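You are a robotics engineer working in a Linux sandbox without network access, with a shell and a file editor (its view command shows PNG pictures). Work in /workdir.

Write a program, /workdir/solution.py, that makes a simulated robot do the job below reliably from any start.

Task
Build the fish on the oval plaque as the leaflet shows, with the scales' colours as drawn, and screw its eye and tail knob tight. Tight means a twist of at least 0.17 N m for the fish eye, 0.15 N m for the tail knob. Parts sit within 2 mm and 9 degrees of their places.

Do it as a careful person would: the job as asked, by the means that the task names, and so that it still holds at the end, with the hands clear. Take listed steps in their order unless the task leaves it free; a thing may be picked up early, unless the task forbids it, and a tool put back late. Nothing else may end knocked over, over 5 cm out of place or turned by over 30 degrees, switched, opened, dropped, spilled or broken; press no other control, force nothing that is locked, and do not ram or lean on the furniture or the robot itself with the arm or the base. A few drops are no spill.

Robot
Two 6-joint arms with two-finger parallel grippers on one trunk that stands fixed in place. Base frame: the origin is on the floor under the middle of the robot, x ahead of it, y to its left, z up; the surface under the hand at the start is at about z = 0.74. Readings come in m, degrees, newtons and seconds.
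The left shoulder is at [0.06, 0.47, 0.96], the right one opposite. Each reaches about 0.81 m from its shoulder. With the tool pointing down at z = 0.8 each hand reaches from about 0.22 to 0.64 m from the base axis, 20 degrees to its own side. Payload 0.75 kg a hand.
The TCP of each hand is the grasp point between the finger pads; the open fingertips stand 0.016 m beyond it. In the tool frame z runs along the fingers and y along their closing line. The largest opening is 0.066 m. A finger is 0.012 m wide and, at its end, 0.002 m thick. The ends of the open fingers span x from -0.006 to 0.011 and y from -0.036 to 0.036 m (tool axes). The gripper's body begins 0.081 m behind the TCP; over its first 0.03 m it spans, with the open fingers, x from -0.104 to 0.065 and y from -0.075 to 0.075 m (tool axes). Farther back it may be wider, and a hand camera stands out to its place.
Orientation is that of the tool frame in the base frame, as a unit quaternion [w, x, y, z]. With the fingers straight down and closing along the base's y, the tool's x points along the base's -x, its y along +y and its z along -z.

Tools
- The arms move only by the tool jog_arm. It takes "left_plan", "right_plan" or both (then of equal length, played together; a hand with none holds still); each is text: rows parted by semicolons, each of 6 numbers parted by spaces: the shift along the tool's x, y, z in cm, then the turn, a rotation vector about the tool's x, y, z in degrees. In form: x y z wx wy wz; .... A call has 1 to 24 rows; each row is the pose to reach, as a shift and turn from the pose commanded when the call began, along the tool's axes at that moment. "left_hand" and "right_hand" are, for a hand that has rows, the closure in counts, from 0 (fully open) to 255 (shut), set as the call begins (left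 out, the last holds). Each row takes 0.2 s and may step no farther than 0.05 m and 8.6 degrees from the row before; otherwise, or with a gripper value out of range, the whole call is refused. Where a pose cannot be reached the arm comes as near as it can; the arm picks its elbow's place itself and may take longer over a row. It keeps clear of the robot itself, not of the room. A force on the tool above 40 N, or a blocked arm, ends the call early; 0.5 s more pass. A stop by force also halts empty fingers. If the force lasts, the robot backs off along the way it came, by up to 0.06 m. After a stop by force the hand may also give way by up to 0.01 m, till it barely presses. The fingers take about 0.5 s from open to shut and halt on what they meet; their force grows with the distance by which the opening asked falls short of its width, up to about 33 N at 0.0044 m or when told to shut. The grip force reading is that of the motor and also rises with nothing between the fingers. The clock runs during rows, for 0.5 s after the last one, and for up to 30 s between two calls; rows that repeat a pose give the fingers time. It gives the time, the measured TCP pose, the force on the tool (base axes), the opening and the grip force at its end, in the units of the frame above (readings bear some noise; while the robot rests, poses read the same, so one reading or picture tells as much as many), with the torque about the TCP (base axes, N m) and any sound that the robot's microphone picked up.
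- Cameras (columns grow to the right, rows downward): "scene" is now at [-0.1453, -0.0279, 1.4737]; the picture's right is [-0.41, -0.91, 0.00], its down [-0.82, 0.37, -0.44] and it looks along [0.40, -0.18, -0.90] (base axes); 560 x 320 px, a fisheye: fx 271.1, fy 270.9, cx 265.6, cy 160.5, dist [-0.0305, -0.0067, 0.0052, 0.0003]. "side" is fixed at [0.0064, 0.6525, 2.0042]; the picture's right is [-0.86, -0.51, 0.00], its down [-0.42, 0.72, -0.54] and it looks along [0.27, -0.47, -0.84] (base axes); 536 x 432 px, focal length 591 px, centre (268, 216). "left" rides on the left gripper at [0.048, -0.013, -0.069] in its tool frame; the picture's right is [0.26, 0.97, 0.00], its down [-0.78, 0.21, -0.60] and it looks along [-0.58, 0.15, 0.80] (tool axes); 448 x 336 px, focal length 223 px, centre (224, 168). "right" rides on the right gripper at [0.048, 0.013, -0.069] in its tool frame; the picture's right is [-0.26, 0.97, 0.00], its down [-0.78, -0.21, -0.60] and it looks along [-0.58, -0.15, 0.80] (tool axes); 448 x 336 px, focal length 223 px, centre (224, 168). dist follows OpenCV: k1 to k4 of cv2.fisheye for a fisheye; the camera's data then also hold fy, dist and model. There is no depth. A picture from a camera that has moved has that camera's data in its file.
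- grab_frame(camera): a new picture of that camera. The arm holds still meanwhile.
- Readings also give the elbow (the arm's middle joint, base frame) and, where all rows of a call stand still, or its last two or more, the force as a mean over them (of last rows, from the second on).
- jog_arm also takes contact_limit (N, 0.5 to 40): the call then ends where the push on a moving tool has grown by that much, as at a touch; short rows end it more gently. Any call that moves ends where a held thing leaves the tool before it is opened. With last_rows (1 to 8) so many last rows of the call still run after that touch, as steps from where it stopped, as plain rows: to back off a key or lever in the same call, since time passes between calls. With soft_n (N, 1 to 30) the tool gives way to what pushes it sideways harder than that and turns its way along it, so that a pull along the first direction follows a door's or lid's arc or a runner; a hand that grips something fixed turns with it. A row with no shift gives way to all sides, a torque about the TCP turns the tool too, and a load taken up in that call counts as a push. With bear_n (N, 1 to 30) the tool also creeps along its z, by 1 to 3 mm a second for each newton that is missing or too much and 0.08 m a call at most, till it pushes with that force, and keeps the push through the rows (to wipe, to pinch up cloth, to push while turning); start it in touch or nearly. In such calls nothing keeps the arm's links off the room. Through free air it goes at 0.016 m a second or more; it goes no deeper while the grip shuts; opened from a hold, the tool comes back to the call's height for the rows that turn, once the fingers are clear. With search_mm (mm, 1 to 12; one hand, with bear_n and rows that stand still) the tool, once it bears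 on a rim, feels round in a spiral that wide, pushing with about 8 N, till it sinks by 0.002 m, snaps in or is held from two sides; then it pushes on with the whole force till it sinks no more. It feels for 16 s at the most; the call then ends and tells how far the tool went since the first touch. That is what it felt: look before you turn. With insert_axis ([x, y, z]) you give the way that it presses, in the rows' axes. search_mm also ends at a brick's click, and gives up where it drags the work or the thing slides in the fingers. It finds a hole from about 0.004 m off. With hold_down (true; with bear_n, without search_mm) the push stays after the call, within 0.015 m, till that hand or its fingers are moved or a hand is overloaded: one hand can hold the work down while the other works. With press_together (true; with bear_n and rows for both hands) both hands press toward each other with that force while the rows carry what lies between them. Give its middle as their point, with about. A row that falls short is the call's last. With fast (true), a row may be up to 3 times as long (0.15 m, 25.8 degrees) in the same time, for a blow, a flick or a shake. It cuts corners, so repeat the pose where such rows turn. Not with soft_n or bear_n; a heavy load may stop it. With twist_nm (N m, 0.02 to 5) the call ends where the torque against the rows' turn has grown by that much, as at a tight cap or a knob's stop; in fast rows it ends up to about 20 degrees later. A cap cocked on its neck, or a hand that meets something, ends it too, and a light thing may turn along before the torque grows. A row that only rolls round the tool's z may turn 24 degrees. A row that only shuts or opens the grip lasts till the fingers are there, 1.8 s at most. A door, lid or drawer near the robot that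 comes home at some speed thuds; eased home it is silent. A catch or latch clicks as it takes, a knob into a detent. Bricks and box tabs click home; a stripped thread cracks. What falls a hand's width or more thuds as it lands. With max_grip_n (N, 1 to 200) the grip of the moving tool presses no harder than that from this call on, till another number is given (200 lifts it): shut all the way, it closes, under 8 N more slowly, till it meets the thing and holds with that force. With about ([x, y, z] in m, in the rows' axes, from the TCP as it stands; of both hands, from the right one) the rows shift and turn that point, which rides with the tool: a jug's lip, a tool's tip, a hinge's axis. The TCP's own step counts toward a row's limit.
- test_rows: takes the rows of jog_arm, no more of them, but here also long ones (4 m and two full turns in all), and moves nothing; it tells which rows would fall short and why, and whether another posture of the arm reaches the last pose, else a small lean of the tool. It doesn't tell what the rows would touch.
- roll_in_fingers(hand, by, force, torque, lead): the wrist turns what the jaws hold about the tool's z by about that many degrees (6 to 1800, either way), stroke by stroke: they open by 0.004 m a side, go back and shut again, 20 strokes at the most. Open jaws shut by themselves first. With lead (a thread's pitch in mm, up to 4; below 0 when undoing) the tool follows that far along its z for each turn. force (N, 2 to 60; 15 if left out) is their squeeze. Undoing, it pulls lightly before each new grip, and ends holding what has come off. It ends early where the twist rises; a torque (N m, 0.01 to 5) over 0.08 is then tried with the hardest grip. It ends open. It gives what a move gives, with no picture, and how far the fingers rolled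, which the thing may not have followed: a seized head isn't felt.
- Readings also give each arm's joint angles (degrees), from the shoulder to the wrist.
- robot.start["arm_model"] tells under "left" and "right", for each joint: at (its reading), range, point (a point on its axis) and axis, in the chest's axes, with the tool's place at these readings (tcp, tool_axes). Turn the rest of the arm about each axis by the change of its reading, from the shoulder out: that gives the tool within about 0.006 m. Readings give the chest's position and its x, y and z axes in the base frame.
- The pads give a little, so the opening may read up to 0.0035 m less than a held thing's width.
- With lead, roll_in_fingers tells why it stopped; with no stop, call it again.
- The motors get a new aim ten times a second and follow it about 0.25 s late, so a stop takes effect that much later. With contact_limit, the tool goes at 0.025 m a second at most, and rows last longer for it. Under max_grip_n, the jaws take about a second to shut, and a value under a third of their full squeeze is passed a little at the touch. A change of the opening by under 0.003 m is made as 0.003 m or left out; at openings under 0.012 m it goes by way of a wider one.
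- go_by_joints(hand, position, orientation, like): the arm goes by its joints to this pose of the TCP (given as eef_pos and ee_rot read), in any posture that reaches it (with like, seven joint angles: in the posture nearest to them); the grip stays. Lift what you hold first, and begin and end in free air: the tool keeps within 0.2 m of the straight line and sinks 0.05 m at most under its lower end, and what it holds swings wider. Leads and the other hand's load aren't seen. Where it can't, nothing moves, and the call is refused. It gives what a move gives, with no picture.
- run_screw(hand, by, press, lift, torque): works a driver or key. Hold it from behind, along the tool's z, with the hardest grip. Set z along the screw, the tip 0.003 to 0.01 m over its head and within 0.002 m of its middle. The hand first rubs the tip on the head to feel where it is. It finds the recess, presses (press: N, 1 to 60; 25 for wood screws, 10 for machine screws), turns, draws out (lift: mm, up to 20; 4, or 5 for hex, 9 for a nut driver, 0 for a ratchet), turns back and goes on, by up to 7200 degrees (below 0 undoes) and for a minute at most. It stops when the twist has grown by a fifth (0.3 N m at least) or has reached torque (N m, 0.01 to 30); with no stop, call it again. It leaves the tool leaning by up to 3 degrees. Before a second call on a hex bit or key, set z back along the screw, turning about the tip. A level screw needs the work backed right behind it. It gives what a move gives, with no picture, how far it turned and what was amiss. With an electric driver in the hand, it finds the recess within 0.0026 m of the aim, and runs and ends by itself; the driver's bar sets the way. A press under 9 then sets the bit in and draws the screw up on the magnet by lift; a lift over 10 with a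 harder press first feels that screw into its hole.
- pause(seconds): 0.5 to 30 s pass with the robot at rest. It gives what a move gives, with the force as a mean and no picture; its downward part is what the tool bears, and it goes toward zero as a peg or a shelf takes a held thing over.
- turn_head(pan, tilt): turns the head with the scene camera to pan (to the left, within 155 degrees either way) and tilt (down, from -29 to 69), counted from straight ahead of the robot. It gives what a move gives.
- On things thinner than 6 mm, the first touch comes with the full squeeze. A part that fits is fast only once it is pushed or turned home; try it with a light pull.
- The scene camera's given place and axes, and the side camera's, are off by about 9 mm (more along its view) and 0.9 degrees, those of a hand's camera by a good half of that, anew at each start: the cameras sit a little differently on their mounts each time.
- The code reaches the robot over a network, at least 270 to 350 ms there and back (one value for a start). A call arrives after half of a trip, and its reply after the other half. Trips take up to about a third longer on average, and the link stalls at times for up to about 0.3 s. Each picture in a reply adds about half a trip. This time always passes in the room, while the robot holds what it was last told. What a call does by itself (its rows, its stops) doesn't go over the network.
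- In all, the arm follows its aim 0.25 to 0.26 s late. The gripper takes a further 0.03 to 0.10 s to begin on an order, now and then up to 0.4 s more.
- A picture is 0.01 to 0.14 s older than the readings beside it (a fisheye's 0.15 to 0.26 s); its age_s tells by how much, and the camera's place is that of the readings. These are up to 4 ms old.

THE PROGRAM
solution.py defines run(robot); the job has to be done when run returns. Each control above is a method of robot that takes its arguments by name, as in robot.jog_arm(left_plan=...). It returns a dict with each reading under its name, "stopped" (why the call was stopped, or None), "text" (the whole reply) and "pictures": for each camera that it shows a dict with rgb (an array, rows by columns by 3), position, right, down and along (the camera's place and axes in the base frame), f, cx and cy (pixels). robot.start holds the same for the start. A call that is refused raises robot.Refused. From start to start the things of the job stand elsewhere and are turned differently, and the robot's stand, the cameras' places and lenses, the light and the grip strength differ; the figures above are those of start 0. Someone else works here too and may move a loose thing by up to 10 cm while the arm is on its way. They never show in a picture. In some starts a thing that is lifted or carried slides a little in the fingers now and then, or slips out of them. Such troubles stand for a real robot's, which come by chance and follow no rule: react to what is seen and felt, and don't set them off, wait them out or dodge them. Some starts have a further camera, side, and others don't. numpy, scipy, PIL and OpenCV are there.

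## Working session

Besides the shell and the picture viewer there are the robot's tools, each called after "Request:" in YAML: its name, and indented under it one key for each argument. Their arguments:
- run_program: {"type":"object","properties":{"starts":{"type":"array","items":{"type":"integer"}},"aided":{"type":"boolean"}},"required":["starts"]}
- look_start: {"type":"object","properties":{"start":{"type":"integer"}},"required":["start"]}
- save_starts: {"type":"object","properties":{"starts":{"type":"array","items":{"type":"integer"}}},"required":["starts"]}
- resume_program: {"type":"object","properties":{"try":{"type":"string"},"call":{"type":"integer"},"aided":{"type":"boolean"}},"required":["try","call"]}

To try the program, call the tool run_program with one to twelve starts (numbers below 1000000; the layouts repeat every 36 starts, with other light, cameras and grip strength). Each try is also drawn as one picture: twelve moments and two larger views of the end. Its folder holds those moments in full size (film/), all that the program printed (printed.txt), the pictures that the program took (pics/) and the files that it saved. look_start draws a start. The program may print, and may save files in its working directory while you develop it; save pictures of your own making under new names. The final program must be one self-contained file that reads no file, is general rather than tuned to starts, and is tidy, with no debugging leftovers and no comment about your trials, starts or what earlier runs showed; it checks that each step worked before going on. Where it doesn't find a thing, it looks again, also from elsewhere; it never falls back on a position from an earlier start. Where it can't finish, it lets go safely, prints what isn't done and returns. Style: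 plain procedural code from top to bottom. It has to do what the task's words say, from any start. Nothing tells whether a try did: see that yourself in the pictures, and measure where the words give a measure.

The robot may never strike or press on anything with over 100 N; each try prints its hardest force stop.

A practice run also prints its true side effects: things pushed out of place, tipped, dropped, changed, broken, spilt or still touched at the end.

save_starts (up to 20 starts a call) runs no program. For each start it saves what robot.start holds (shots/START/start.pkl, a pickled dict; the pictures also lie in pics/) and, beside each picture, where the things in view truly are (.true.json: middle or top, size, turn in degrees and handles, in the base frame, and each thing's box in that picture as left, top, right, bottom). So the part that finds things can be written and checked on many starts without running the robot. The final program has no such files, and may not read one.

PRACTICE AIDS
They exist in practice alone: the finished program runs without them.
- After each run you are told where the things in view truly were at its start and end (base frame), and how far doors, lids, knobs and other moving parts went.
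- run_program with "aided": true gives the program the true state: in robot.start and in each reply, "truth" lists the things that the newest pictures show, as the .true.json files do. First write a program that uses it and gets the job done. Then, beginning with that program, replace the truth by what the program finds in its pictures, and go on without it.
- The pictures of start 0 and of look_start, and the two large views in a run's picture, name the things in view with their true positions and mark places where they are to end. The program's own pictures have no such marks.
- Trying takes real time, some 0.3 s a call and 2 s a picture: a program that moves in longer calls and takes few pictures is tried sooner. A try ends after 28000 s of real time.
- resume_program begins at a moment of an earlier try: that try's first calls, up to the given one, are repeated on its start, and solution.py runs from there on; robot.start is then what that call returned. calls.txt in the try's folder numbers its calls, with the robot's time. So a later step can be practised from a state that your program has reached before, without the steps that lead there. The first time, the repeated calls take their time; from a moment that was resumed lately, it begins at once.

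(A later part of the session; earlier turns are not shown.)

```bash
cd /workdir && cat src/70_handle.py src/80_task.py
```

```text
# ---------------------------------------------------------------- picking a part up and setting it down

FIRM_GRIP = np.array([1 * MM, 0.4 * MM, 1 * MM, 1 * DEG, 1.2 * DEG, 3 * DEG])
SLID_GRIP = np.array([4 * MM, 0.6 * MM, 4 * MM, 1.5 * DEG, 10 * DEG, 10 * DEG])


def sight(job, arm, part, doubt):
    """Measures a loose part from close by; False if it doesn't show within about that doubt."""
    view = look(job, arm)
    part.T = raised(part.T, max(0, TABLE_Z - lowest(part.kind, part.T))) if part.fallen else flat(part.T)
    loosen(job.known, part, doubt, 8, 2 * MM, 0.7 * doubt / MM if part.fallen else 0.3)
    return track_part(job, view, part, least=0.4 if doubt > 0.005 else 0.3)


def holds(job, arm):
    return arm.load is not None and abs(opening(job, arm) - arm.width) < 2.4 * MM + 0.1 * arm.width


def measure_load(job, arm, view):
    """Finds how the part sits in the fingers, as far as the picture tells."""
    kind = arm.load.kind
    carry = carried_to(shift(*-PAD) @ arm.gripped)
    firm, slid = [fit_shape(view, kind.shape, inv(arm.mount) @ arm.gripped, carry * sigmas ** 2 @ carry.T, levels)
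                  for sigmas, levels in ((FIRM_GRIP, [(2, 1.2), (1, 1)]), (SLID_GRIP, [(4, 1.2), (2, 1.2), (1, 1)]))]
    if firm and slid and slid.score > max(firm.score + 0.08, 0.4):
        arm.gripped, firm = arm.mount @ slid.T, slid
        dbg('SLID', slid.x * U)
    if firm and firm.score > 0.25:
        arm.held = arm.mount @ firm.T
        note_colour(job, view, arm.load, firm.T)


def close_in(job, plan):
    """Brings the open fingers round a part; False if it isn't where the plan has it."""
    arm, part, planned = plan.arm, plan.part, plan.part.T
    if not travel(job, arm, backed(part.T @ plan.grasp, 0.04), OPEN):
        return False
    for count, (doubt, distance) in enumerate([(0.008, 0.016), (0.003, 0)] + [(0.002, 0)] * 5):
        if not sight(job, arm, part, doubt):
            dbg('NOT SEEN')
            return False
        if part.kind in NUTS:
            part.T = part.T @ pose(rot_z(yaw_of(inv(part.T) @ planned)))
        moved, off = gap(planned, part.T), gap(part.T @ plan.grasp, tool_pose(job, arm))
        dbg('sighted', moved * U, 'tool off', off * U)
        if (np.abs(off[:3]) < np.array([1.6, 2.5, 1.2]) * MM * max(1 + part.fallen / 2, count / 3)).all():
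            return True
        tool = backed(part.T @ plan.grasp, distance)
        if norm(moved[:3]) > 0.02 or norm(moved[3:]) > 18 * DEG or not in_reach(job, arm, tool):
            dbg('MOVED')
            return False
        if not steer(job, arm, tool, gape(plan.width)):
            return False
    return False


def pick(job, plan):
    """Grips and lifts a part; False if that fails."""
    arm, part = plan.arm, plan.part
    if not close_in(job, plan):
        steer(job, arm, backed(tool_pose(job, arm), 0.02))
        return False
    miss = inv(tool_pose(job, arm)) @ part.T @ plan.grasp
    arm.load, arm.width = part, plan.width
    arm.gripped = arm.held = shift(0, -apply(miss, PAD)[1], 0) @ miss @ inv(plan.hold)
    set_fingers(job, arm, 0)
    if part.fallen:
        rise(job, arm, tool_pose(job, arm)[2, 3] + 0.015)
    dbg('grip', opening(job, arm), plan.width)
    if not holds(job, arm):
        dbg('BAD GRIP')
        release(job, arm)
    return rise(job, arm) and holds(job, arm)


def release(job, arm):
    """Opens the fingers a little and draws them off the part."""
    part, arm.load = arm.load, None
    part.T = tool_pose(job, arm) @ arm.held
    set_fingers(job, arm, max(opening(job, arm), arm.width) + 0.012)
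    T = tool_pose(job, arm)
    follow(job, arm, [backed(T, distance) for distance in (0.004, 0.012, 0.024)])
    follow(job, arm, [backed(T, 0.04)] * 2, OPEN)


def set_down(job, arm, spot):
    """Sets the part that is held on the table in this pose; True if it is seen to stand there."""
    part = arm.load
    if not (travel(job, arm, raised(spot, 0.025) @ inv(arm.held)) and holds(job, arm)):
        return False
    measure_load(job, arm, look(job, arm))
    steer(job, arm, raised(spot, -1.5 * MM) @ inv(arm.held), stride=0.004)
    dbg('set down', gap(spot, tool_pose(job, arm) @ arm.held) * U, job.reading[arm.hand + '_wrist_force'])
    release(job, arm)
    part.fallen = False
    return sight(job, arm, part, 0.006)


# ---------------------------------------------------------------- fitting a part to the plaque

GUESSES = np.mgrid[-16:17, -16:17].T * 0.25 * MM
PEG_HEIGHT = (PEG_TOP - PLAQUE_TOP) * MM


def offset(job, arm, step):
    """How far the held part is from its seat, in the seat's axes."""
    return gap(job.plaque.T @ step.seat, tool_pose(job, arm) @ arm.held)


def over_seat(job, arm, step, height, aside=(0, 0), turn=0):
    return job.plaque.T @ step.seat @ pose(rot_z(turn), [*aside, height]) @ inv(arm.held)


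def take_aim(job, arm):
    """Measures the load and the plaque; False if the load is gone or the plaque isn't where it was."""
    if not holds(job, arm):
        return False
    view = look(job, arm)
    measure_load(job, arm, view)
    jostle(job.known, job.plaque, 0.4 * MM, 0.15)
    return track_work(job, view)


def hover(job, arm, step, top, aside=(0, 0)):
    """Comes down in two measured steps till the held part is just over the height top."""
    for height in (0.013, 0.004):
        steer(job, arm, over_seat(job, arm, step, top + height, aside), stride=0.004)
        take_aim(job, arm)
        dbg('aim', offset(job, arm, step) * U, 'held', arm.held[:3, 3] * 1e3)


def line_up(job, arm, step):
    """Brings the held part over its peg or stud; False if it is gone or the plaque can't be found."""
    for _ in range(3):
        if travel(job, arm, over_seat(job, arm, step, step.entry + 0.025)) and take_aim(job, arm):
            return True
        dbg('LINE UP FAILED')
        if not (holds(job, arm) and regain_plaque(job)):
            break
    return False


def dab(job, arm, step, top, depth, aside=(0, 0), turn=0):
    """Lowers the held part from over the height top to depth under it; tells how far under top it got."""
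    heights = [] if offset(job, arm, step)[2] > top + 0.002 else [top + 0.004, top + 0.008, top + 0.005]
    heights += [top + 0.003, *np.linspace(top + 0.001, top - depth, 4)]
    follow(job, arm, [over_seat(job, arm, step, height, aside, turn) for height in heights])
    dbg('dab', np.array(aside) * 1e3, turn, offset(job, arm, step) * U, job.reading['right_wrist_force'])
    return top - offset(job, arm, step)[2]


def wiggle(job, arm):
    """Rocks the tool to all sides, keeping its push."""
    sides = np.r_[polar(2.2 * MM, np.array([0, 0, 180, 180, 90, 90, 270, 270, 45, 45, 225, 225, 135, 135, 315, 315])), [[0, 0]]]
    jog(job, arm, [shift(x, y, 0) @ arm.command for x, y in sides])


def find_peg(job, arm, step):
    """Dabs the part where its hole most likely is over the peg or stud, till it sinks on."""
    chances = (1 + (norm(GUESSES) / (1.7 * MM)) ** 2) ** -3
    for _ in range(10):
        aside = GUESSES.reshape(-1, 2)[blur(chances, 3).argmax()]
        hover(job, arm, step, step.entry, aside)
        if not (holds(job, arm) and alike(arm.load, step) and (step.kind not in NUTS or runs_true(arm))):
            dbg('UNFIT!', arm.held[:3, 3] * 1e3, tilt_of(arm.held))
            break
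        needed = 0.001 if step.kind in NUTS else 0.0033
        if dab(job, arm, step, step.entry, 0.005, aside) < needed:
            chances *= 1 - 0.9 * np.exp(-(norm(GUESSES - offset(job, arm, step)[:2]) / (1.2 * MM)) ** 3)
            wiggle(job, arm)
            dbg('wiggled', offset(job, arm, step) * U, job.reading['right_wrist_force'])
        sunk = step.entry - offset(job, arm, step)[2] > 0.9 * needed
        if sunk and holds(job, arm) and (step.kind not in NUTS or catch_thread(job, arm, step)):
            return True
        dbg('stuck')
        chances *= 1 - 0.6 * np.exp(-(norm(GUESSES - aside) / (1.2 * MM)) ** 3)
    return False


def push_home(job, arm, step):
    """Lowers a part that has found its peg or stud, turning it a little if it doesn't go all the way."""
    top = PEG_HEIGHT if step.entry > PEG_HEIGHT + MM else 0
    steer(job, arm, over_seat(job, arm, step, top + 0.004 if top else -0.001), stride=0.004)
    for turn in (0, 0, 2.5, -2.5, 5, -5, None):
        take_aim(job, arm)
        dbg('ON', name_of(step), offset(job, arm, step) * U, job.reading['right_wrist_force'])
        if offset(job, arm, step)[2] < 0.0022 or turn is None or not holds(job, arm):
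            return holds(job, arm) and offset(job, arm, step)[2] < 0.0035
        if top:
            dab(job, arm, step, top, top + 0.0005, turn=turn)
        else:
            steer(job, arm, over_seat(job, arm, step, -0.0015, turn=turn))


def pose_on_seat(job, view, kind, seat, play):
    """The pose, in its seat's frame, of a part that should be on that seat; None if it doesn't show."""
    hidden = grow(paint(view, kind.shape, expect(job.known, view, job.plaque, seat).T), 8)
    jostle(job.known, job.plaque, 1 * MM, 0.4)
    track_work(job, altered(view, free=view.free & ~hidden))
    expected = expect(job.known, view, job.plaque, seat, play)
    fit = fit_shape(view, kind.shape, expected.T, expected.spread, levels_for(view, kind, expected.T))
    return nudge(fit.x) if fit and fit.score > (0.3 if kind in NUTS else 0.45) else None


def is_seated(job, arm, step):
    """Checks a part that has been let go, from other sides too if the first picture leaves doubt."""
    for side in (None, 70, -70):
        view = look_at(job, arm, apply(job.plaque.T @ step.seat, [0, 0, 0.015]), 0.15, side) if side else look(job, arm)
        T = view and pose_on_seat(job, view, step.kind, step.seat, variances(2 * MM, 5, 2.5 * MM, 3))
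        if T is not None:
            top = apply(T, [0, 0, step.kind.height]) - [0, 0, step.kind.height]
            dbg('RESULT', name_of(step), top * 1e3, 'tilt %.1f yaw %.1f' % (tilt_of(T), yaw_of(T)), truth_of(job, step, job.plaque.T @ step.seat))
            if norm(top[:2]) < 3 * MM and top[2] < 2.8 * MM and tilt_of(T) < 7 and abs(yaw_of(T)) < 8:
                step.seat = step.seat @ pose(rot_z(yaw_of(T)))
                return True
    dbg('NOT SEATED')
    return False


# ---------------------------------------------------------------- screwing the tail knob and the eye on

STROKE = 140
SNUG, TIGHT, WRIST_FRICTION = 0.15, 0.17, 0.08


def roll(job, arm, angle, per_row=23, **options):
    """Turns the last joint to this angle; False if the robot stopped."""
    turn = angle - inverse(arm.hand, arm.command)[5]
    count = min(int(abs(turn) / per_row) + 1, 24)
    return play(job, arm, np.outer(np.arange(1, count + 1) / count, [0, 0, 0, 0, 0, turn * DEG]), **options)


def runs_true(arm):
    """Whether a nut sits deep enough in the fingers, and nearly enough on the wrist's axis, to be turned."""
    return norm(arm.held[:2, 3]) < 3 * MM and arm.held[2, 3] < TIP_Z + 6 * MM and tilt_of(arm.held) > 173


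def face_stud(job, arm, step):
    """Turns a nut's seat so that the wrist arrives there at the beginning of a stroke."""
    angle = inverse(arm.hand, reading_for(job.known, arm.hand, over_seat(job, arm, step, 0)))[5]
    step.seat = step.seat @ pose(rot_z(angle + STROKE))


def catch_thread(job, arm, step):
    """Gives a nut that bears on its stud one stroke; turns it back if it hasn't gone down the stud."""
    if offset(job, arm, step)[2] < step.entry - 0.0038:
        steer(job, arm, over_seat(job, arm, step, step.entry - 0.0085))
    roll(job, arm, STROKE, 12, twist_nm=SNUG)
    take_aim(job, arm)
    dbg('CATCH', offset(job, arm, step) * U, job.reading['right_wrist_force'])
    if holds(job, arm) and offset(job, arm, step)[2] < step.entry - 0.003 and norm(offset(job, arm, step)[:2]) < 0.003:
        return True
    roll(job, arm, -STROKE)
    return False


def grip_anew(job, arm, step, pad_x):
    """Lets go of the nut, turns the wrist back and grips it this far along the pads; tells the nut's height."""
    nut, arm.load = arm.load, None
    set_fingers(job, arm, arm.width + 0.016)
    if norm(offset(job, arm, step)[:2]) > 0.004:
        travel(job, arm, over_seat(job, arm, step, 0.02))
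    roll(job, arm, -STROKE)
    T = pose_on_seat(job, look(job, arm), nut.kind, step.seat @ shift(0, 0, 0.002), variances(0.4 * MM, 1, 3 * MM, 1))
    arm.load, arm.held = nut, inv(grasp_poses(nut.kind)[0, PITCHES == 0][0] @ shift(-pad_x, 0, -0.8 * MM))
    face_stud(job, arm, step)
    height = min(offset(job, arm, step)[2], 0.004) if T is None else T[2, 3] + 0.002
    aim = np.clip(height - 0.4 * MM, 0, 0.006)
    for _ in range(4):
        off = offset(job, arm, step)
        if norm(off[:2]) < 1.3 * MM and abs(off[2] - aim) < 1 * MM and norm(off[3:5]) < 1.5 * DEG:
            break
        steer(job, arm, over_seat(job, arm, step, aim))
    set_fingers(job, arm, 0)
    dbg('HEIGHT %.1f' % (height * 1e3), T is not None, offset(job, arm, step) * U, opening(job, arm))
    return height


def tighten(job, arm):
    """Turns on in small steps, far enough for the fingers to meet two flats; tells the greatest twist taken."""
    twists = [0]
    while len(twists) < 28 and max(twists) < 1.3 * TIGHT and holds(job, arm):
        roll(job, arm, inverse(arm.hand, arm.command)[5] + 1.9, 1)
        twists.append(job.reading[arm.hand + "_ft_torque"][2] - WRIST_FRICTION)
        if max(twists) > 1.1 * TIGHT and twists[-1] < max(twists):
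            break
    dbg('TWISTS', np.array(twists))
    return max(twists)


def screw(job, arm, step):
    """Runs a nut whose thread has caught down its stud, stroke by stroke, and tightens it.

    Tells the greatest twist that it has taken at the bottom; None if the nut is gone.
    """
    snug, twists, misses = False, [], 0
    for _ in range(24):
        height = grip_anew(job, arm, step, 3 * MM if snug else 1 * MM)
        misses = 0 if holds(job, arm) else misses + 1
        if misses == 3:
            return None
        if misses:
            continue
        if snug and height < 0.0025:
            twists.append(tighten(job, arm))
            if twists[-1] > 1.1 * TIGHT or sum(twist > SNUG / 2 for twist in twists) == 5:
                break
            snug = twists[-1] > SNUG / 2
        else:
            snug = not snug and not roll(job, arm, STROKE, 12, twist_nm=SNUG)
    return max(twists, default=0)


# ---------------------------------------------------------------- the job

def leaflet_steps():
    """Each part's seat on the plaque, and how far above it the part meets its peg or stud."""
    rows = [(FIN, "brass", x, y, PLAQUE_TOP, turn, PEG_TOP) for x, y, turn in FIN_PEGS]
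    rows += [(TAIL, "brass", *TAIL_STUD[:2], PLAQUE_TOP, 0, TAIL_STUD[2])]
    rows += [(SCALE, colour, x - SOCKET_X, y, PLAQUE_TOP, 0, PEG_TOP) for x, y, colour in SCALE_PEGS]
    rows += [(HEAD, "brass", *HEAD_STUD[:2], PLAQUE_TOP, 0, HEAD_STUD[2]),
             (KNOB, "red", *TAIL_STUD[:2], PLAQUE_TOP + TAIL.height / MM, 0, TAIL_STUD[2]),
             (EYE, "white", *HEAD_STUD[:2], PLAQUE_TOP + HEAD.height / MM, 0, HEAD_STUD[2])]
    return [Record(kind=kind, colour=colour, seat=pose(rot_z(turn), np.array([x, y, z]) * MM), entry=(top - z) * MM)
            for kind, colour, x, y, z, turn, top in rows]


def fit_part(job, arm, step):
    """Fits the held part; False if it isn't on its seat afterwards."""
    if step.kind in NUTS:
        face_stud(job, arm, step)
    if not (line_up(job, arm, step) and find_peg(job, arm, step)):
        return False
    if step.kind in NUTS:
        step.twist = screw(job, arm, step)
        release(job, arm)
        return step.twist is not None
    if not push_home(job, arm, step):
        return False
    release(job, arm)
    return is_seated(job, arm, step)


def put_by(job, arm, part):
    """Frees the hand of a part that is fallen or whose move has failed, and looks where and how that lies."""
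    for _ in range(3):
        if holds(job, arm) and rise(job, arm) and holds(job, arm):
            measure_load(job, arm, look(job, arm))
            spot = resting_pose(job, arm)
            dbg('REST!', spot[:2, 3], 'tilt %.0f fall %.0f' % (tilt_of(spot), 1e3 * (lowest(part.kind, spot) - TABLE_Z)))
            make_room(job, arm, spot)
            set_down(job, arm, spot)
    if arm.load is not None:
        dbg('DROPPED', name_of(part))
        release(job, arm)
    job.parts = without(job.parts, part)
    place = job.lost[part.kind.name] = flat(part.T)[:3, 3]
    for side in (0, 100, -100):
        if look_over(job, place, side, part.kind):
            break


def next_plan(job, step, failures):
    """What to move next: what has fallen on the plaque, else the step's part, else a fallen one; None if nothing."""
    fallen = [part for part in job.parts if part.fallen and failures % 6 < 5]
    for parts in ([part for part in fallen if lies_within(part, job.plaque)],
                  [part for part in job.parts if alike(part, step) and not part.fallen],
                  [part for part in fallen if part.kind is step.kind], fallen):
        plans = [plan_righting(job, part, failures) if part.fallen else plan_move(job, part, step.seat, failures)
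                 for part in parts]
        if any(np.isfinite(plan.cost) for plan in plans):
            return min(plans, key=lambda plan: plan.cost)
    return None


def do_step(job, step):
    """Brings a part to its seat, by way of the table where one grasp can't do it."""
    failures = searches = 0
    for _ in range(24):
        snapshot(job, 'job_%d.pkl' % _N[0])
        plan = next_plan(job, step, failures)
        if plan is None:
            dbg('SEARCH', name_of(step))
            searches += not search_table(job, step.kind, searches)
            if searches == 3:
                break
        else:
            arm, part = plan.arm, plan.part
            dbg('=====', name_of(part), part.T[:2, 3], arm.hand, '%.1f' % plan.cost, 'pitch %.0f' % (180 - tilt_of(plan.grasp)), plan.relay is not None and plan.relay[:2, 3], 't', job.reading['time'])
            make_room(job, arm, part.T, job.plaque.T @ step.seat if plan.relay is None else plan.relay)
            if pick(job, plan) and not part.fallen:
                if plan.relay is None and fit_part(job, arm, step):
                    job.parts = without(job.parts, part)
                    return True
                if plan.relay is not None and set_down(job, arm, plan.relay):
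                    continue
            put_by(job, arm, part)
        failures += 1
    return False


def run(robot):
    job = new_job(robot)
    if survey(job):
        dbg('FOUND', len(job.parts), [name_of(s) for s in job.steps if sum(alike(p, s) for p in job.parts) != sum(alike(p, s) for p in job.steps)])
        while job.steps and do_step(job, job.steps[0]):
            job.fitted.append(job.steps.pop(0))
    for arm in job.arms.values():
        park(job, arm)
    undone = [f"fit the {name_of(step)}" for step in job.steps]
    undone += [f"tighten the {name_of(step)}" for step in job.fitted if step.kind in NUTS and step.twist < TIGHT]
    if undone:
        print("Not done:", ", ".join(undone))
```

```bash
cd /workdir && cat src/45_detect.py src/55_survey.py
```

```text
# ---------------------------------------------------------------- finding things in a picture

CELL = 0.002
GRID_X, GRID_Y = np.arange(0.16, 0.82, CELL), np.arange(-1.04, 0.62, CELL)
GRID = np.stack(np.meshgrid(GRID_X, GRID_Y, [TABLE_Z + 0.01], indexing="ij"), -1)[:, :, 0].astype(np.float32)
ON_TABLE = np.diag(np.array([0.008, 0.008, 0.008, 0.05, 0.05, 0.3]) ** 2)
LEAST_SCORES = {"scale": {"teal": 0.58, "red": 0.64, "white": 0.8}, "fin": {"brass": 0.6, "white": 0.8},
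                "tail": {"brass": 0.6, "white": 0.82}, "head": {"brass": 0.6, "white": 0.82},
                "tail knob": {"red": 0.5}, "eye": {"white": 0.72}}


def cells_of(points):
    """Column and row in the table's grid."""
    return np.round((np.asarray(points)[..., 1::-1] - [GRID_Y[0], GRID_X[0]]) / CELL).astype(np.int32)


def under(values, points):
    """The values that a map of the table's grid has under these points."""
    column, row = np.moveaxis(np.clip(cells_of(points), 0, np.array(values.shape[::-1]) - 1), -1, 0)
    return values[row, column]


def footprint(kind, T):
    return apply(T, level(kind.outline, kind.height / 3))[:, :2]


def footprint_map(things):
    cover = np.zeros(GRID.shape[:2], np.uint8)
    for thing in things:
        cv2.fillPoly(cover, [cells_of(footprint(thing.kind, thing.T))], 1)
    return cover > 0


def hues(rgb):
    """Redness and blueness, as logarithms of their share against green."""
    logs = np.log(rgb + 8)
    return logs[..., ::2] - logs[..., 1:2]


def altered(record, **changes):
    return Record(**{**vars(record), **changes})


def unshaded(view):
    """The view with its hues stressed and its light and shade toned down."""
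    return altered(view, rgb=np.dstack([hues(view.rgb + 12) * 100, np.log(view.rgb.mean(2) + 20) * 30]))


def singled_out(view, kind, z):
    """The view in which a part that lies at this height shows best: on the plaque only its hue tells the tail knob."""
    if kind is not KNOB or z < TABLE_Z + 0.01:
        return view
    copper = np.exp(-(norm(hues(blur(view.rgb, 1.2)) - [0.66, -0.52]) / 0.35) ** 4)
    return altered(view, rgb=cv2.medianBlur((255 * copper).astype(np.uint8), 7)[..., None] * np.float32([0.8, 0.44, 0.28]))


def opened(mask, cells):
    return grow(~grow(~mask, cells), cells)


def closed(mask, cells):
    return ~grow(~grow(mask, cells), cells)


def from_above(view, camera):
    """The picture laid on the table's grid, and the cells that it shows."""
    points = apply(inv(camera).astype(np.float32), GRID)
    spots = project(view, points).astype(np.float32)
    steep = norm(points) < 2.2 * (camera[2, 3] - TABLE_Z)
    shown = (cv2.remap(view.free.astype(np.uint8), spots, None, cv2.INTER_NEAREST) > 0) & (points[..., 2] > 0.02)
    return cv2.remap(blur(view.rgb, 0.7), spots, None, cv2.INTER_LINEAR), shown & steep


def table_hue(tops):
    """The hue that most of the work area has in these views from above."""
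    middle = (GRID[..., 0] > 0.2) & (GRID[..., 0] < 0.6) & (GRID[..., 1] > -0.75) & (GRID[..., 1] < 0.2)
    samples = np.concatenate([hues(rgb[shown & middle][::7]) for rgb, shown in tops])
    counts, reds, blues = np.histogram2d(*samples.T, bins=100, range=[[-0.5, 0.5]] * 2)
    i, j = np.unravel_index(blur(counts, 2).argmax(), counts.shape)
    return np.array([reds[i], blues[j]], np.float32) + 0.005


def sort_cells(view, camera, wood):
    """What each cell of the table's grid looks like in this view; wood is the table's hue."""
    rgb, shown = from_above(view, camera)
    hue, light = hues(rgb) - wood, rgb.max(2)
    bare = shown & (norm(hue) < 0.07) & (light > 50)
    if bare.sum() < 100:
        bare = shown | ~shown.any()
    usual = np.median(light[bare]) + 1
    weight = shrink(bare & (np.abs(light / usual - 1) < 0.3), 4)
    local = (blur(shrink(light, 4) * weight, 5) + 0.01 * usual) / (blur(weight, 5) + 0.01)
    light = light / cv2.resize(local, light.shape[::-1])
    contrast = cv2.morphologyEx(np.dstack([np.log(light + 0.1), hue]), cv2.MORPH_GRADIENT, np.ones((5, 5))).max(2)
    busy = ~grow(~shown, 4) & (contrast > 0.22)
    return Record(shown=shown, busy=busy, outlined=opened(~grow(~closed(busy, 8), 2), 3),
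                  table=shown & (norm(hue) < 0.2) & (light > 0.5) & (light < 1.25),
                  part=shown & ((norm(hue) > np.where(light > 0.7, 0.4, 0.7)) | (light > 1.25) | (hue[..., 0] < -0.2)),
                  board=shown & (light < 0.9) & (hue[..., 0] > 0.09) & (norm(hue) < 0.7))


def blobs(mask, least, most):
    """The rows and columns of each patch whose area lies between these."""
    count, labels, stats, _ = cv2.connectedComponentsWithStats(mask.astype(np.uint8))
    for label in range(1, count):
        x, y, w, h, area = stats[label]
        if least < area * CELL ** 2 < most:
            yield np.argwhere(labels[y:y + h, x:x + w] == label) + [y, x]


def match_outline(kind, blob, shown, turns, step=1):
    """How well the kind's outline can cover the blob at one of these turns, and its pose for that."""
    half = int(norm(kind.outline).max() / CELL / step) + 2
    margin = 2 * half * step
    corner, size = blob.min(0) - margin, np.ptp(blob, axis=0) + 2 * margin
    inside = np.zeros(size, np.float32)
    inside[tuple((blob - corner).T)] = 1
    visible = np.pad(shown, margin)[corner[0] + margin:, corner[1] + margin:][:size[0], :size[1]]
    inside, visible = shrink(inside, step), shrink(visible, step)
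    matches = []
    for turn in turns:
        stencil = np.zeros((2 * half + 1, 2 * half + 1), np.float32)
        outline = footprint(kind, pose(rot_z(turn)))[:, ::-1] / CELL / step + half
        cv2.fillPoly(stencil, [np.round(outline).astype(np.int32)], 1)
        hit, seen = (cv2.matchTemplate(image, stencil, cv2.TM_CCORR) for image in (inside, visible))
        overlap = hit / (inside.sum() + np.maximum(seen, 0.7 * stencil.sum()) - hit)
        cell = (np.array(np.unravel_index(overlap.argmax(), overlap.shape)) + half + 0.5) * step - 0.5 + corner
        matches.append((overlap.max(), pose(rot_z(turn), np.r_[cell * CELL + [GRID_X[0], GRID_Y[0]], TABLE_Z])))
    return max(matches, key=lambda entry: entry[0])


def levels_for(view, kind, T, coarse=True):
    """The steps of a fit, from coarse to fine, that suit the size of a part in the picture."""
    pixels = view.f * min(kind.shape.radius, 0.04) / norm(T[:3, 3])
    return [(step, 1.2) for step in (8, 4, 2) if (7 if coarse else 18) * step < pixels] + [(1, 1)]


def fit_loose(view, kind, T, spread, start=None):
    """Fits a loose part both in the picture as it is and without its shadows, and scores it in both."""
    if kind in NUTS:
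        view = altered(view, rgb=cv2.medianBlur(view.rgb.astype(np.uint8), 2 * int(0.45 / norm(T[:3, 3])) + 1).astype(np.float32))
    hued, levels = unshaded(view), levels_for(view, kind, T, start is None)
    plain, shadeless = (fit_shape(picture, kind.shape, T, spread, levels, start) for picture in (view, hued))
    fits = [plain, shadeless, shadeless and fit_shape(view, kind.shape, T, spread, levels[-1:], shadeless.T)]
    for fit in filter(None, fits):
        fit.score = np.mean([match(picture, kind.shape, fit.T, view.free) for picture in (view, hued)])
    return max(filter(None, fits), key=lambda fit: fit.score - 0.001 * fit.strain, default=None)


def hue_name(view, pixels, wood):
    core = ~grow(~pixels, 1)
    red, blue = np.median(hues(view.rgb[core if core.sum() > 12 else pixels]) - wood, axis=0)
    if red < -0.12:
        return "teal"
    if blue < -0.33 and red < -0.7 * blue:
        return "brass"
    return "red" if red + 0.5 * min(blue, 0) > 0.125 else "white"


def colour_of(view, kind, T, wood):
    """The name of the colour that a fitted part shows. Glare may whiten a scale's plate or its knob."""
    labels = paint(view, kind.shape, T) * view.free
    patches = [labels == 3, labels == 7] if kind is SCALE else [labels > 1]
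    names = [hue_name(view, pixels, wood) for pixels in patches if pixels.sum() > 3]
    return next((name for name in names if name in ("red", "teal")), names[0] if names else None)


def share_shown(view, kind, T):
    spots = np.round(project(view, apply(T, level(kind.outline, kind.tip_height)))).astype(int)
    inside = (spots >= 0).all(1) & (spots < view.free.shape[::-1]).all(1)
    return view.free[spots[inside, 1], spots[inside, 0]].sum() / len(spots)


def trust(view, kind, T):
    """How much a fit's score counts: less if much of the part is masked."""
    pixels = paint(view, kind.shape, T) > 0
    return min(1, (pixels & view.free).sum() / (pixels.sum() + 1) / (0.9 if kind in (SCALE, *NUTS) else 0.5))


def along_ray(T, camera, share):
    """The covariance of a pose whose distance from the camera is in doubt by this share."""
    ray = np.r_[(inv(T) @ camera)[:3, 3], 0, 0, 0] * share
    return np.outer(ray, ray)


def find_parts(view, camera, wood, skip):
    """The loose parts that a view shows outside the cells to skip, posed in the camera's frame."""
    cells, found = sort_cells(view, camera, wood), []
    coloured = opened(closed(cells.part & ~skip, 2) & cells.shown, 1)
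    for blob in [*blobs(coloured, 180e-6, 0.012), *blobs(cells.outlined & ~grow(skip, 4), 180e-6, 0.012)]:
        if footprint_map([altered(fit, T=camera @ fit.T) for fit in found])[tuple(blob.T)].mean() > 0.25:
            continue
        guesses = []
        for kind in LOOSE_KINDS:
            if 0.45 < len(blob) * CELL ** 2 / kind.area < 2:
                for turns in [[0]] if kind in NUTS else np.arange(0, 360, 15).reshape(6, 4):
                    overlap, T = match_outline(kind, blob, cells.shown, turns)
                    guesses.append((overlap, kind, inv(camera) @ T))
        fits = []
        for overlap, kind, T in guesses:
            if overlap > max(0.45, max(g[0] for g in guesses) - 0.15):
                fit = fit_shape(view, kind.shape, T, ON_TABLE, levels_for(view, kind, T), T)
                if fit and fit.strain < 16:
                    fit.kind, fit.colour = kind, colour_of(view, kind, fit.T, wood)
                    if fit.score > LEAST_SCORES[kind.name].get(fit.colour, 1):
                        fits.append(fit)
        best = max(fits, key=lambda f: f.score, default=None)
        if best and share_shown(view, best.kind, best.T) > (0.6 if best.kind in (FIN, TAIL, HEAD) else 0.85):
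            found.append(best)
    return found


def ways_to_lie(view, camera, kind, spot):
    """The poses that fit best for each way in which a part may lie near a spot; above the table it may be propped up."""
    view, ways, lift = unshaded(view), [], spot[2] - TABLE_Z
    for rest in kind.rests:
        tries = []
        for turn in [0] if kind in NUTS and abs(rest[2, 2]) > 0.9 else range(0, 360, 20):
            lying = pose(rot_z(turn), spot) @ rest
            T, spread = inv(camera) @ lying, on_level(lying, variances(0.008, 12, 0.004 + lift / 2, 6 + 400 * lift))
            step = min(levels_for(view, kind, T)[0][0], 2)
            start = slide(view, kind.shape, T, spread, step, view.free)
            tries.append((match(view, kind.shape, start, view.free, step) * trust(view, kind, start), T, spread, start))
        fits = [fit_shape(view, kind.shape, T, spread, levels_for(view, kind, T), start)
                for _, T, spread, start in sorted(tries, key=lambda entry: -entry[0])[:4]]
        for fit in filter(None, fits):
            fit.score *= trust(view, kind, fit.T)
        ways += sorted(filter(None, fits), key=lambda fit: 0.003 * fit.strain - fit.score)[:4 if kind in NUTS else 1]
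    return [camera @ fit.T for fit in ways if fit.score > max(way.score for way in ways) - 0.2]


def find_boards(view, camera, wood):
    """Where the plaque may lie going by its outline alone, each pose with its merit."""
    cells, boards = sort_cells(view, camera, wood), []
    for blob in blobs(opened(closed(opened(cells.board, 2), 6), 6), 0.015, 0.1):
        filled = cv2.fillConvexPoly(np.zeros(cells.shown.shape, np.uint8), cv2.convexHull(blob[:, ::-1].copy()), 1)
        overlap, T = match_outline(PLAQUE, np.argwhere((filled > 0) & cells.shown), cells.shown, range(0, 360, 10), 4)
        fit = overlap > 0.6 and fit_shape(view, BOARD, inv(camera) @ T, 4 * ON_TABLE, [(8, 1.5), (4, 1.5), (2, 1.5)])
        if fit:
            boards.append((fit.score * overlap * len(blob) ** 0.5, camera @ fit.T))
    return boards


def plaque_guesses(view, camera, last):
    """Where the plaque most likely lies if it has been pushed from its last pose."""
    fits = []
    for turn in range(-40, 41, 10):
        T = inv(camera) @ last @ pose(rot_z(turn))
        T = slide(view, BOARD, T, variances(0.05, 0, 0, 0), 4, view.free)
        T = inv(camera) @ flat(camera @ T)
        fits.append(fit_shape(view, BOARD, T, variances(0.015, 8, 0.003, 0.5), [(8, 1.5), (4, 1.5), (2, 1.5), (1, 1.2)]))
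    return [last] + [camera @ fit.T for fit in sorted(filter(None, fits), key=lambda fit: -fit.score)[:3]]


def bright_dots(view):
    """The pixels of the sixty clearest small bright spots."""
    grey = blur(np.log(view.rgb.mean(2) + 30), 2.5)
    xx, xy, yy = (cv2.Sobel(grey, -1, 2 - order, order) for order in range(3))
    dots = (xx * yy - xy * xy) * (xx < 0) * ~grow(~view.free, 4)
    rows, columns = np.nonzero((dots > 0) & (dots == cv2.dilate(dots, np.ones((9, 9)))))
    return np.c_[columns, rows][np.argsort(-dots[rows, columns])[:60]].astype(float)


def lock_plaque(view, T):
    """The bare plaque's fit by the pattern of its pegs, from a rough pose in the camera's frame
    that may be half a turn off; None if they don't show."""
    pegs = level([peg[:2] for peg in SCALE_PEGS + FIN_PEGS + [TAIL_PIN, HEAD_PIN]], PEG_TOP) * MM
    dots, camera = bright_dots(view), inv(T)
    rays = np.c_[(dots - view.centre) / view.f, np.ones(len(dots))] @ camera[:3, :3].T
    spots = camera[:3, 3] + rays * (pegs[0, 2] - camera[2, 3]) / rays[:, 2:]
    best = np.ones((len(pegs), 1))
    for turn in np.r_[-21:22:3, 159:202:3]:
        apart = spots - apply(pose(rot_z(turn)), pegs)[:, None]
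        tries = [norm(apart - move) for move in apart[norm(apart) < 0.08]]
        best = min(tries + [best], key=lambda misses: np.minimum(misses.min(1), 0.008).sum())
    hit = best.min(1) < 0.006
    if hit.sum() < 8:
        return None
    _, turn, place = cv2.solvePnP(pegs[hit], (dots[best.argmin(1)[hit]] - view.centre) / view.f, np.eye(3), None,
                                  flags=cv2.SOLVEPNP_SQPNP)
    T = nudge(np.r_[place, turn].ravel())
    fit = fit_shape(view, PEGS, T, ON_TABLE, [(2, 1.2), (1, 1)], T)
    fit = fit and fit_shape(view, PLAQUE.shape, T, ON_TABLE, [(1, 1.2), (1, 1)], fit.T)
    if fit and match(view, RIM, fit.T, view.free) > 0.2:
        return Record(T=fit.T, merit=hit.sum() + fit.score)
    return None


# ---------------------------------------------------------------- keeping track of things

CAMERA_PLACES = {"left": (0.0478, -0.0127, -0.0694), "right": (0.0478, 0.0127, -0.0694)}
STATIONS = {"right": [(0.35, -0.12), (0.36, -0.42), (0.35, -0.72)], "left": [(0.35, 0.06), (0.36, 0.28)]}


def new_job(robot):
    """parts are the loose parts that are known; fitted are the steps that are done, in their order."""
    job = Record(robot=robot, reading=robot.start, known=new_filter(), arms={}, plaque=None, parts=[], fitted=[],
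                 steps=leaflet_steps(), lost={}, leaflet=np.full(len(GRID_Y), np.inf))
    for hand in HANDS:
        q, camera = read_joints(robot.start, hand), stated_camera(robot.start["pictures"][hand])
        tool = forward(hand, q)
        mount = pose((inv(tool) @ camera)[:3, :3], CAMERA_PLACES[hand])
        job.arms[hand] = Record(hand=hand, q=q, command=tool, stated_mount=mount, stated_bias=camera @ inv(tool @ mount),
                                mount=mount, wood=None, load=None, width=None, gripped=None, held=None)
    return job


def new_thing(job, kind, colour, T, fallen=False):
    """A fallen part is one that doesn't stand upright on the table."""
    thing = Record(kind=kind, colour=colour, T=T if fallen else flat(T), slots=None, sightings=0, fallen=fallen)
    loosen(job.known, thing, 0.03, 15)
    return thing


def flat(T):
    return pose(rot_z(yaw_of(T)), [T[0, 3], T[1, 3], TABLE_Z])


def lowest(kind, T):
    return apply(T, kind.shape.points)[:, 2].min()


def name_of(thing):
    return f"{thing.colour} scale" if thing.kind is SCALE else thing.kind.name


def alike(a, b):
    return a.kind is b.kind and (a.kind is not SCALE or a.colour == b.colour)


def without(things, thing):
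    return [other for other in things if other is not thing]


def silhouettes(job, view):
    """The pixels of each fitted part, and those that neither the fingers nor the hand's load hide."""
    plaque, arm = inv(camera_pose(job.known, view)) @ job.plaque.T, job.arms[view.hand]
    free = view.free
    if arm.load is not None:
        free = free & ~grow(paint(view, arm.load.kind.shape, inv(arm.mount) @ arm.held), 6)
    return [paint(view, part.kind.shape, plaque @ part.seat) > 0 for part in job.fitted], free


def union(masks, like):
    return np.any([np.zeros_like(like)] + masks, axis=0)


def track_plaque(job, view, start=None):
    """Refines the plaque's pose, and with it the arm's; False if the view doesn't confirm it."""
    expected = expect(job.known, view, job.plaque)
    masks, free = silhouettes(job, view)
    levels = [(4, 1.2), (2, 1.2), (1, 1)] if start is None else [(1, 1)]
    fit = fit_shape(view, PLAQUE.shape, expected.T, expected.spread, levels, start, free & ~grow(union(masks, free), 5))
    if not fit or fit.score < 0.4 or fit.strain > 40:
        return False
    absorb(job.known, [job.plaque] + job.parts, expected, fit)
    return True


def track_work(job, view):
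    """Refines the plaque's pose by its own marks and by the fitted parts that show best."""
    confirmed = track_plaque(job, view)
    masks, free = silhouettes(job, view)
    shown = [free & ~grow(union(masks[i + 1:], free), 4) & (grow(mask, 3) | ~union(masks[:i], free))
             for i, mask in enumerate(masks)]
    merits = [(mask & clear).sum() ** 0.5 * (mask & clear).sum() / (mask.sum() + 1) for mask, clear in zip(masks, shown)]
    for i in np.argsort(merits)[::-1][:2]:
        part = job.fitted[i]
        expected = expect(job.known, view, job.plaque, part.seat, variances(0.5 * MM, 2, 0.8 * MM, 1))
        fit = merits[i] > 15 and fit_shape(view, part.kind.shape, expected.T, expected.spread,
                                           levels_for(view, part.kind, expected.T), free=shown[i])
        if fit and fit.score > 0.55 and fit.strain < 20:
            absorb(job.known, [job.plaque] + job.parts, expected, fit)
            confirmed = True
    return confirmed


def note_colour(job, view, part, T):
    """Corrects the colour of a scale that glare had whitened."""
    colour = colour_of(view, part.kind, T, job.arms[view.hand].wood)
    if colour in ("red", "teal") and part.colour == "white" and not part.fallen:
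        part.colour = colour


def track_part(job, view, part, start=None, least=0.4):
    """Refines a loose part's pose, trusting its distance least; False if the view doesn't confirm it."""
    play = RIGID + along_ray(part.T, camera_pose(job.known, view), 0.06 if part.kind in NUTS else 0.007)
    expected = expect(job.known, view, part, play=play)
    fit = fit_loose(singled_out(view, part.kind, lowest(part.kind, part.T)), part.kind, expected.T, expected.spread, start)
    if not fit or fit.score < least or fit.strain > 30:
        return False
    note_colour(job, view, part, fit.T)
    fit.information /= 4
    absorb(job.known, [job.plaque] + job.parts, expected, fit)
    return True


def same_part(job, view, part, fit):
    if part.kind is not fit.kind or {part.colour, fit.colour} == {"red", "teal"}:
        return False
    expected = expect(job.known, view, part)
    apart = inv(expected.T) @ fit.T
    near = norm(apart[:2, 3]) < min(0.045, 0.018 + 3 * np.sqrt(expected.spread[:2, :2].trace()))
    return near and (part.kind in NUTS or abs(yaw_of(apart)) < 20 or norm(apart[:2, 3]) < 0.012)


def lies_within(part, other):
    spot = apply(inv(other.T), part.T[:3, 3])[:2]
    return other.kind.area > part.kind.area and cv2.pointPolygonTest(other.kind.outline.astype(np.float32), spot, False) > 0


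def take_stock(job, view):
    """Enters the loose parts that a view shows, but none that is only a piece of a larger one."""
    camera, wood = camera_pose(job.known, view), job.arms[view.hand].wood
    for fit in sorted(find_parts(view, camera, wood, footprint_map([job.plaque])), key=lambda fit: -fit.score):
        part = next((part for part in job.parts if same_part(job, view, part, fit)), None)
        if part is None:
            part = new_thing(job, fit.kind, fit.colour, camera_pose(job.known, view) @ fit.T)
            job.parts.append(part)
        part.sightings += track_part(job, view, part, fit.T, 0.55)
    job.parts = [part for part in job.parts if part.sightings and not any(lies_within(part, p) for p in job.parts)]


# ---------------------------------------------------------------- surveying the table

def sweep(job, arm, aside=0.0, heading=0):
    """Pictures of this arm's side of the table."""
    views = []
    for i, (x, y) in enumerate(STATIONS[arm.hand]):
        for ahead, pitch in ((-0.05, -22), (0.03, -6), (0.1, 10))[::-1 if i % 2 else 1]:
            if swing(job, arm, pose(tool_axes(heading, pitch), [x + ahead, y + aside, 1.02])):
                views.append(look(job, arm))
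    swing(job, arm, PARKS[arm.hand])
    return views


def chart(job, views):
    """Maps the bare table and, for each column of its grid, the x at which the leaflet's foot stands."""
    sorts = [sort_cells(view, camera_pose(job.known, view), job.arms[view.hand].wood) for view in views]
    shown = sum(cells.shown for cells in sorts)
    known = grow(footprint_map([job.plaque] + job.parts), 11)
    busy = sum(grow(cells.busy, 2) for cells in sorts) > 0.4 * shown + 0.1
    printed = opened(closed(busy & ~known & (GRID[..., 0] > 0.5), 16), 14)
    leaflet = max(blobs(printed, 0.01, 1), key=len, default=np.zeros((0, 2), int))
    front = np.full(len(GRID_Y), 9.0)
    np.minimum.at(front, leaflet[:, 1], GRID_X[leaflet[:, 0]] + 0.01)
    job.leaflet = median_filter(front, 41)
    plain = sum(cells.table for cells in sorts) > 0.5 * shown
    bare = opened(closed((plain & ~busy) | known, 2) & (GRID[..., 0] < job.leaflet), 8)
    patches, sides = cv2.connectedComponents(bare.astype(np.uint8))[1], GRID_Y[known.any(0)]
    job.table = (patches == under(patches, job.plaque.T[:3, 3])) & (GRID_Y > sides[0] - 0.12) & (GRID_Y < sides[-1] + 0.15)
    job.parts = [part for part in job.parts if clearance(job, part.T[:3, 3]) > 0]


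def circle_round(job, arm, point):
    """Pictures of a point from several sides."""
    views = []
    for turn, pitch, distance in ((-80, 0, 0.22), (-20, -10, 0.25), (110, 0, 0.22), (50, -15, 0.24), (50, 0, 0.19)):
        tool = aimed_at(arm, point, tool_axes(bearing(arm, point) + turn, pitch), distance)
        if swing(job, arm, reading_for(job.known, arm.hand, tool)):
            views.append(look(job, arm))
    return views


def measure_plaque(job, views, board):
    """Measures the plaque, and with it the arm, from views of a board; False if that isn't the plaque."""
    fits = [(view, lock_plaque(view, inv(camera_pose(job.known, view)) @ board)) for view in views]
    fits = sorted([(view, fit) for view, fit in fits if fit], key=lambda pair: -pair[1].merit)
    for view, fit in fits:
        if job.plaque is None:
            job.plaque = new_thing(job, PLAQUE, "brown", camera_pose(job.known, view) @ fit.T)
            loosen(job.known, job.plaque, 0.03, 10, tilt=0.1)
        job.known.P[ARM_SLOTS[view.hand][:6], ARM_SLOTS[view.hand][:6]] += 0.1 ** 2
        enter_view(job.known, view)
        track_plaque(job, view, fit.T)
    return bool(fits)


def locate_plaque(job, views):
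    """Takes a closer look at the likeliest boards in these views till one is the plaque."""
    arm = job.arms["right"]
    boards = [board for view in views for board in find_boards(view, camera_pose(job.known, view), arm.wood)]
    return any(measure_plaque(job, circle_round(job, arm, apply(flat(T), OVAL_MIDDLE + [0, 0, 0.02])), flat(T))
               for _, T in sorted(boards, key=lambda board: -board[0])[:3])


def survey(job):
    """Measures both cameras' mounts and finds plaque, leaflet and parts; False without the plaque."""
    for hand in sorted(HANDS, key=lambda h: -abs(job.arms[h].command[1, 3])):
        swing(job, job.arms[hand], at_height(PARKS[hand], 1.0))
    views = {}
    for hand, arm in job.arms.items():
        if opening(job, arm) < OPEN - 2 * MM:
            set_fingers(job, arm, OPEN)
        views[hand] = sweep(job, arm)
        arm.mount = fit_mount(views[hand], arm.stated_mount)
        for view in views[hand]:
            view.mount, view.free = arm.mount, ~finger_mask(view, arm.mount)
        arm.wood = table_hue([from_above(view, camera_pose(job.known, view)) for view in views[hand]])
    if not (locate_plaque(job, views["right"]) or locate_plaque(job, sweep(job, job.arms["right"], 0.12, 20))):
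        return False
    for view in views["right"] + views["left"]:
        enter_view(job.known, view)
        take_stock(job, view)
    chart(job, views["right"] + views["left"])
    job.spot_efforts = spot_efforts(job)
    return True
```

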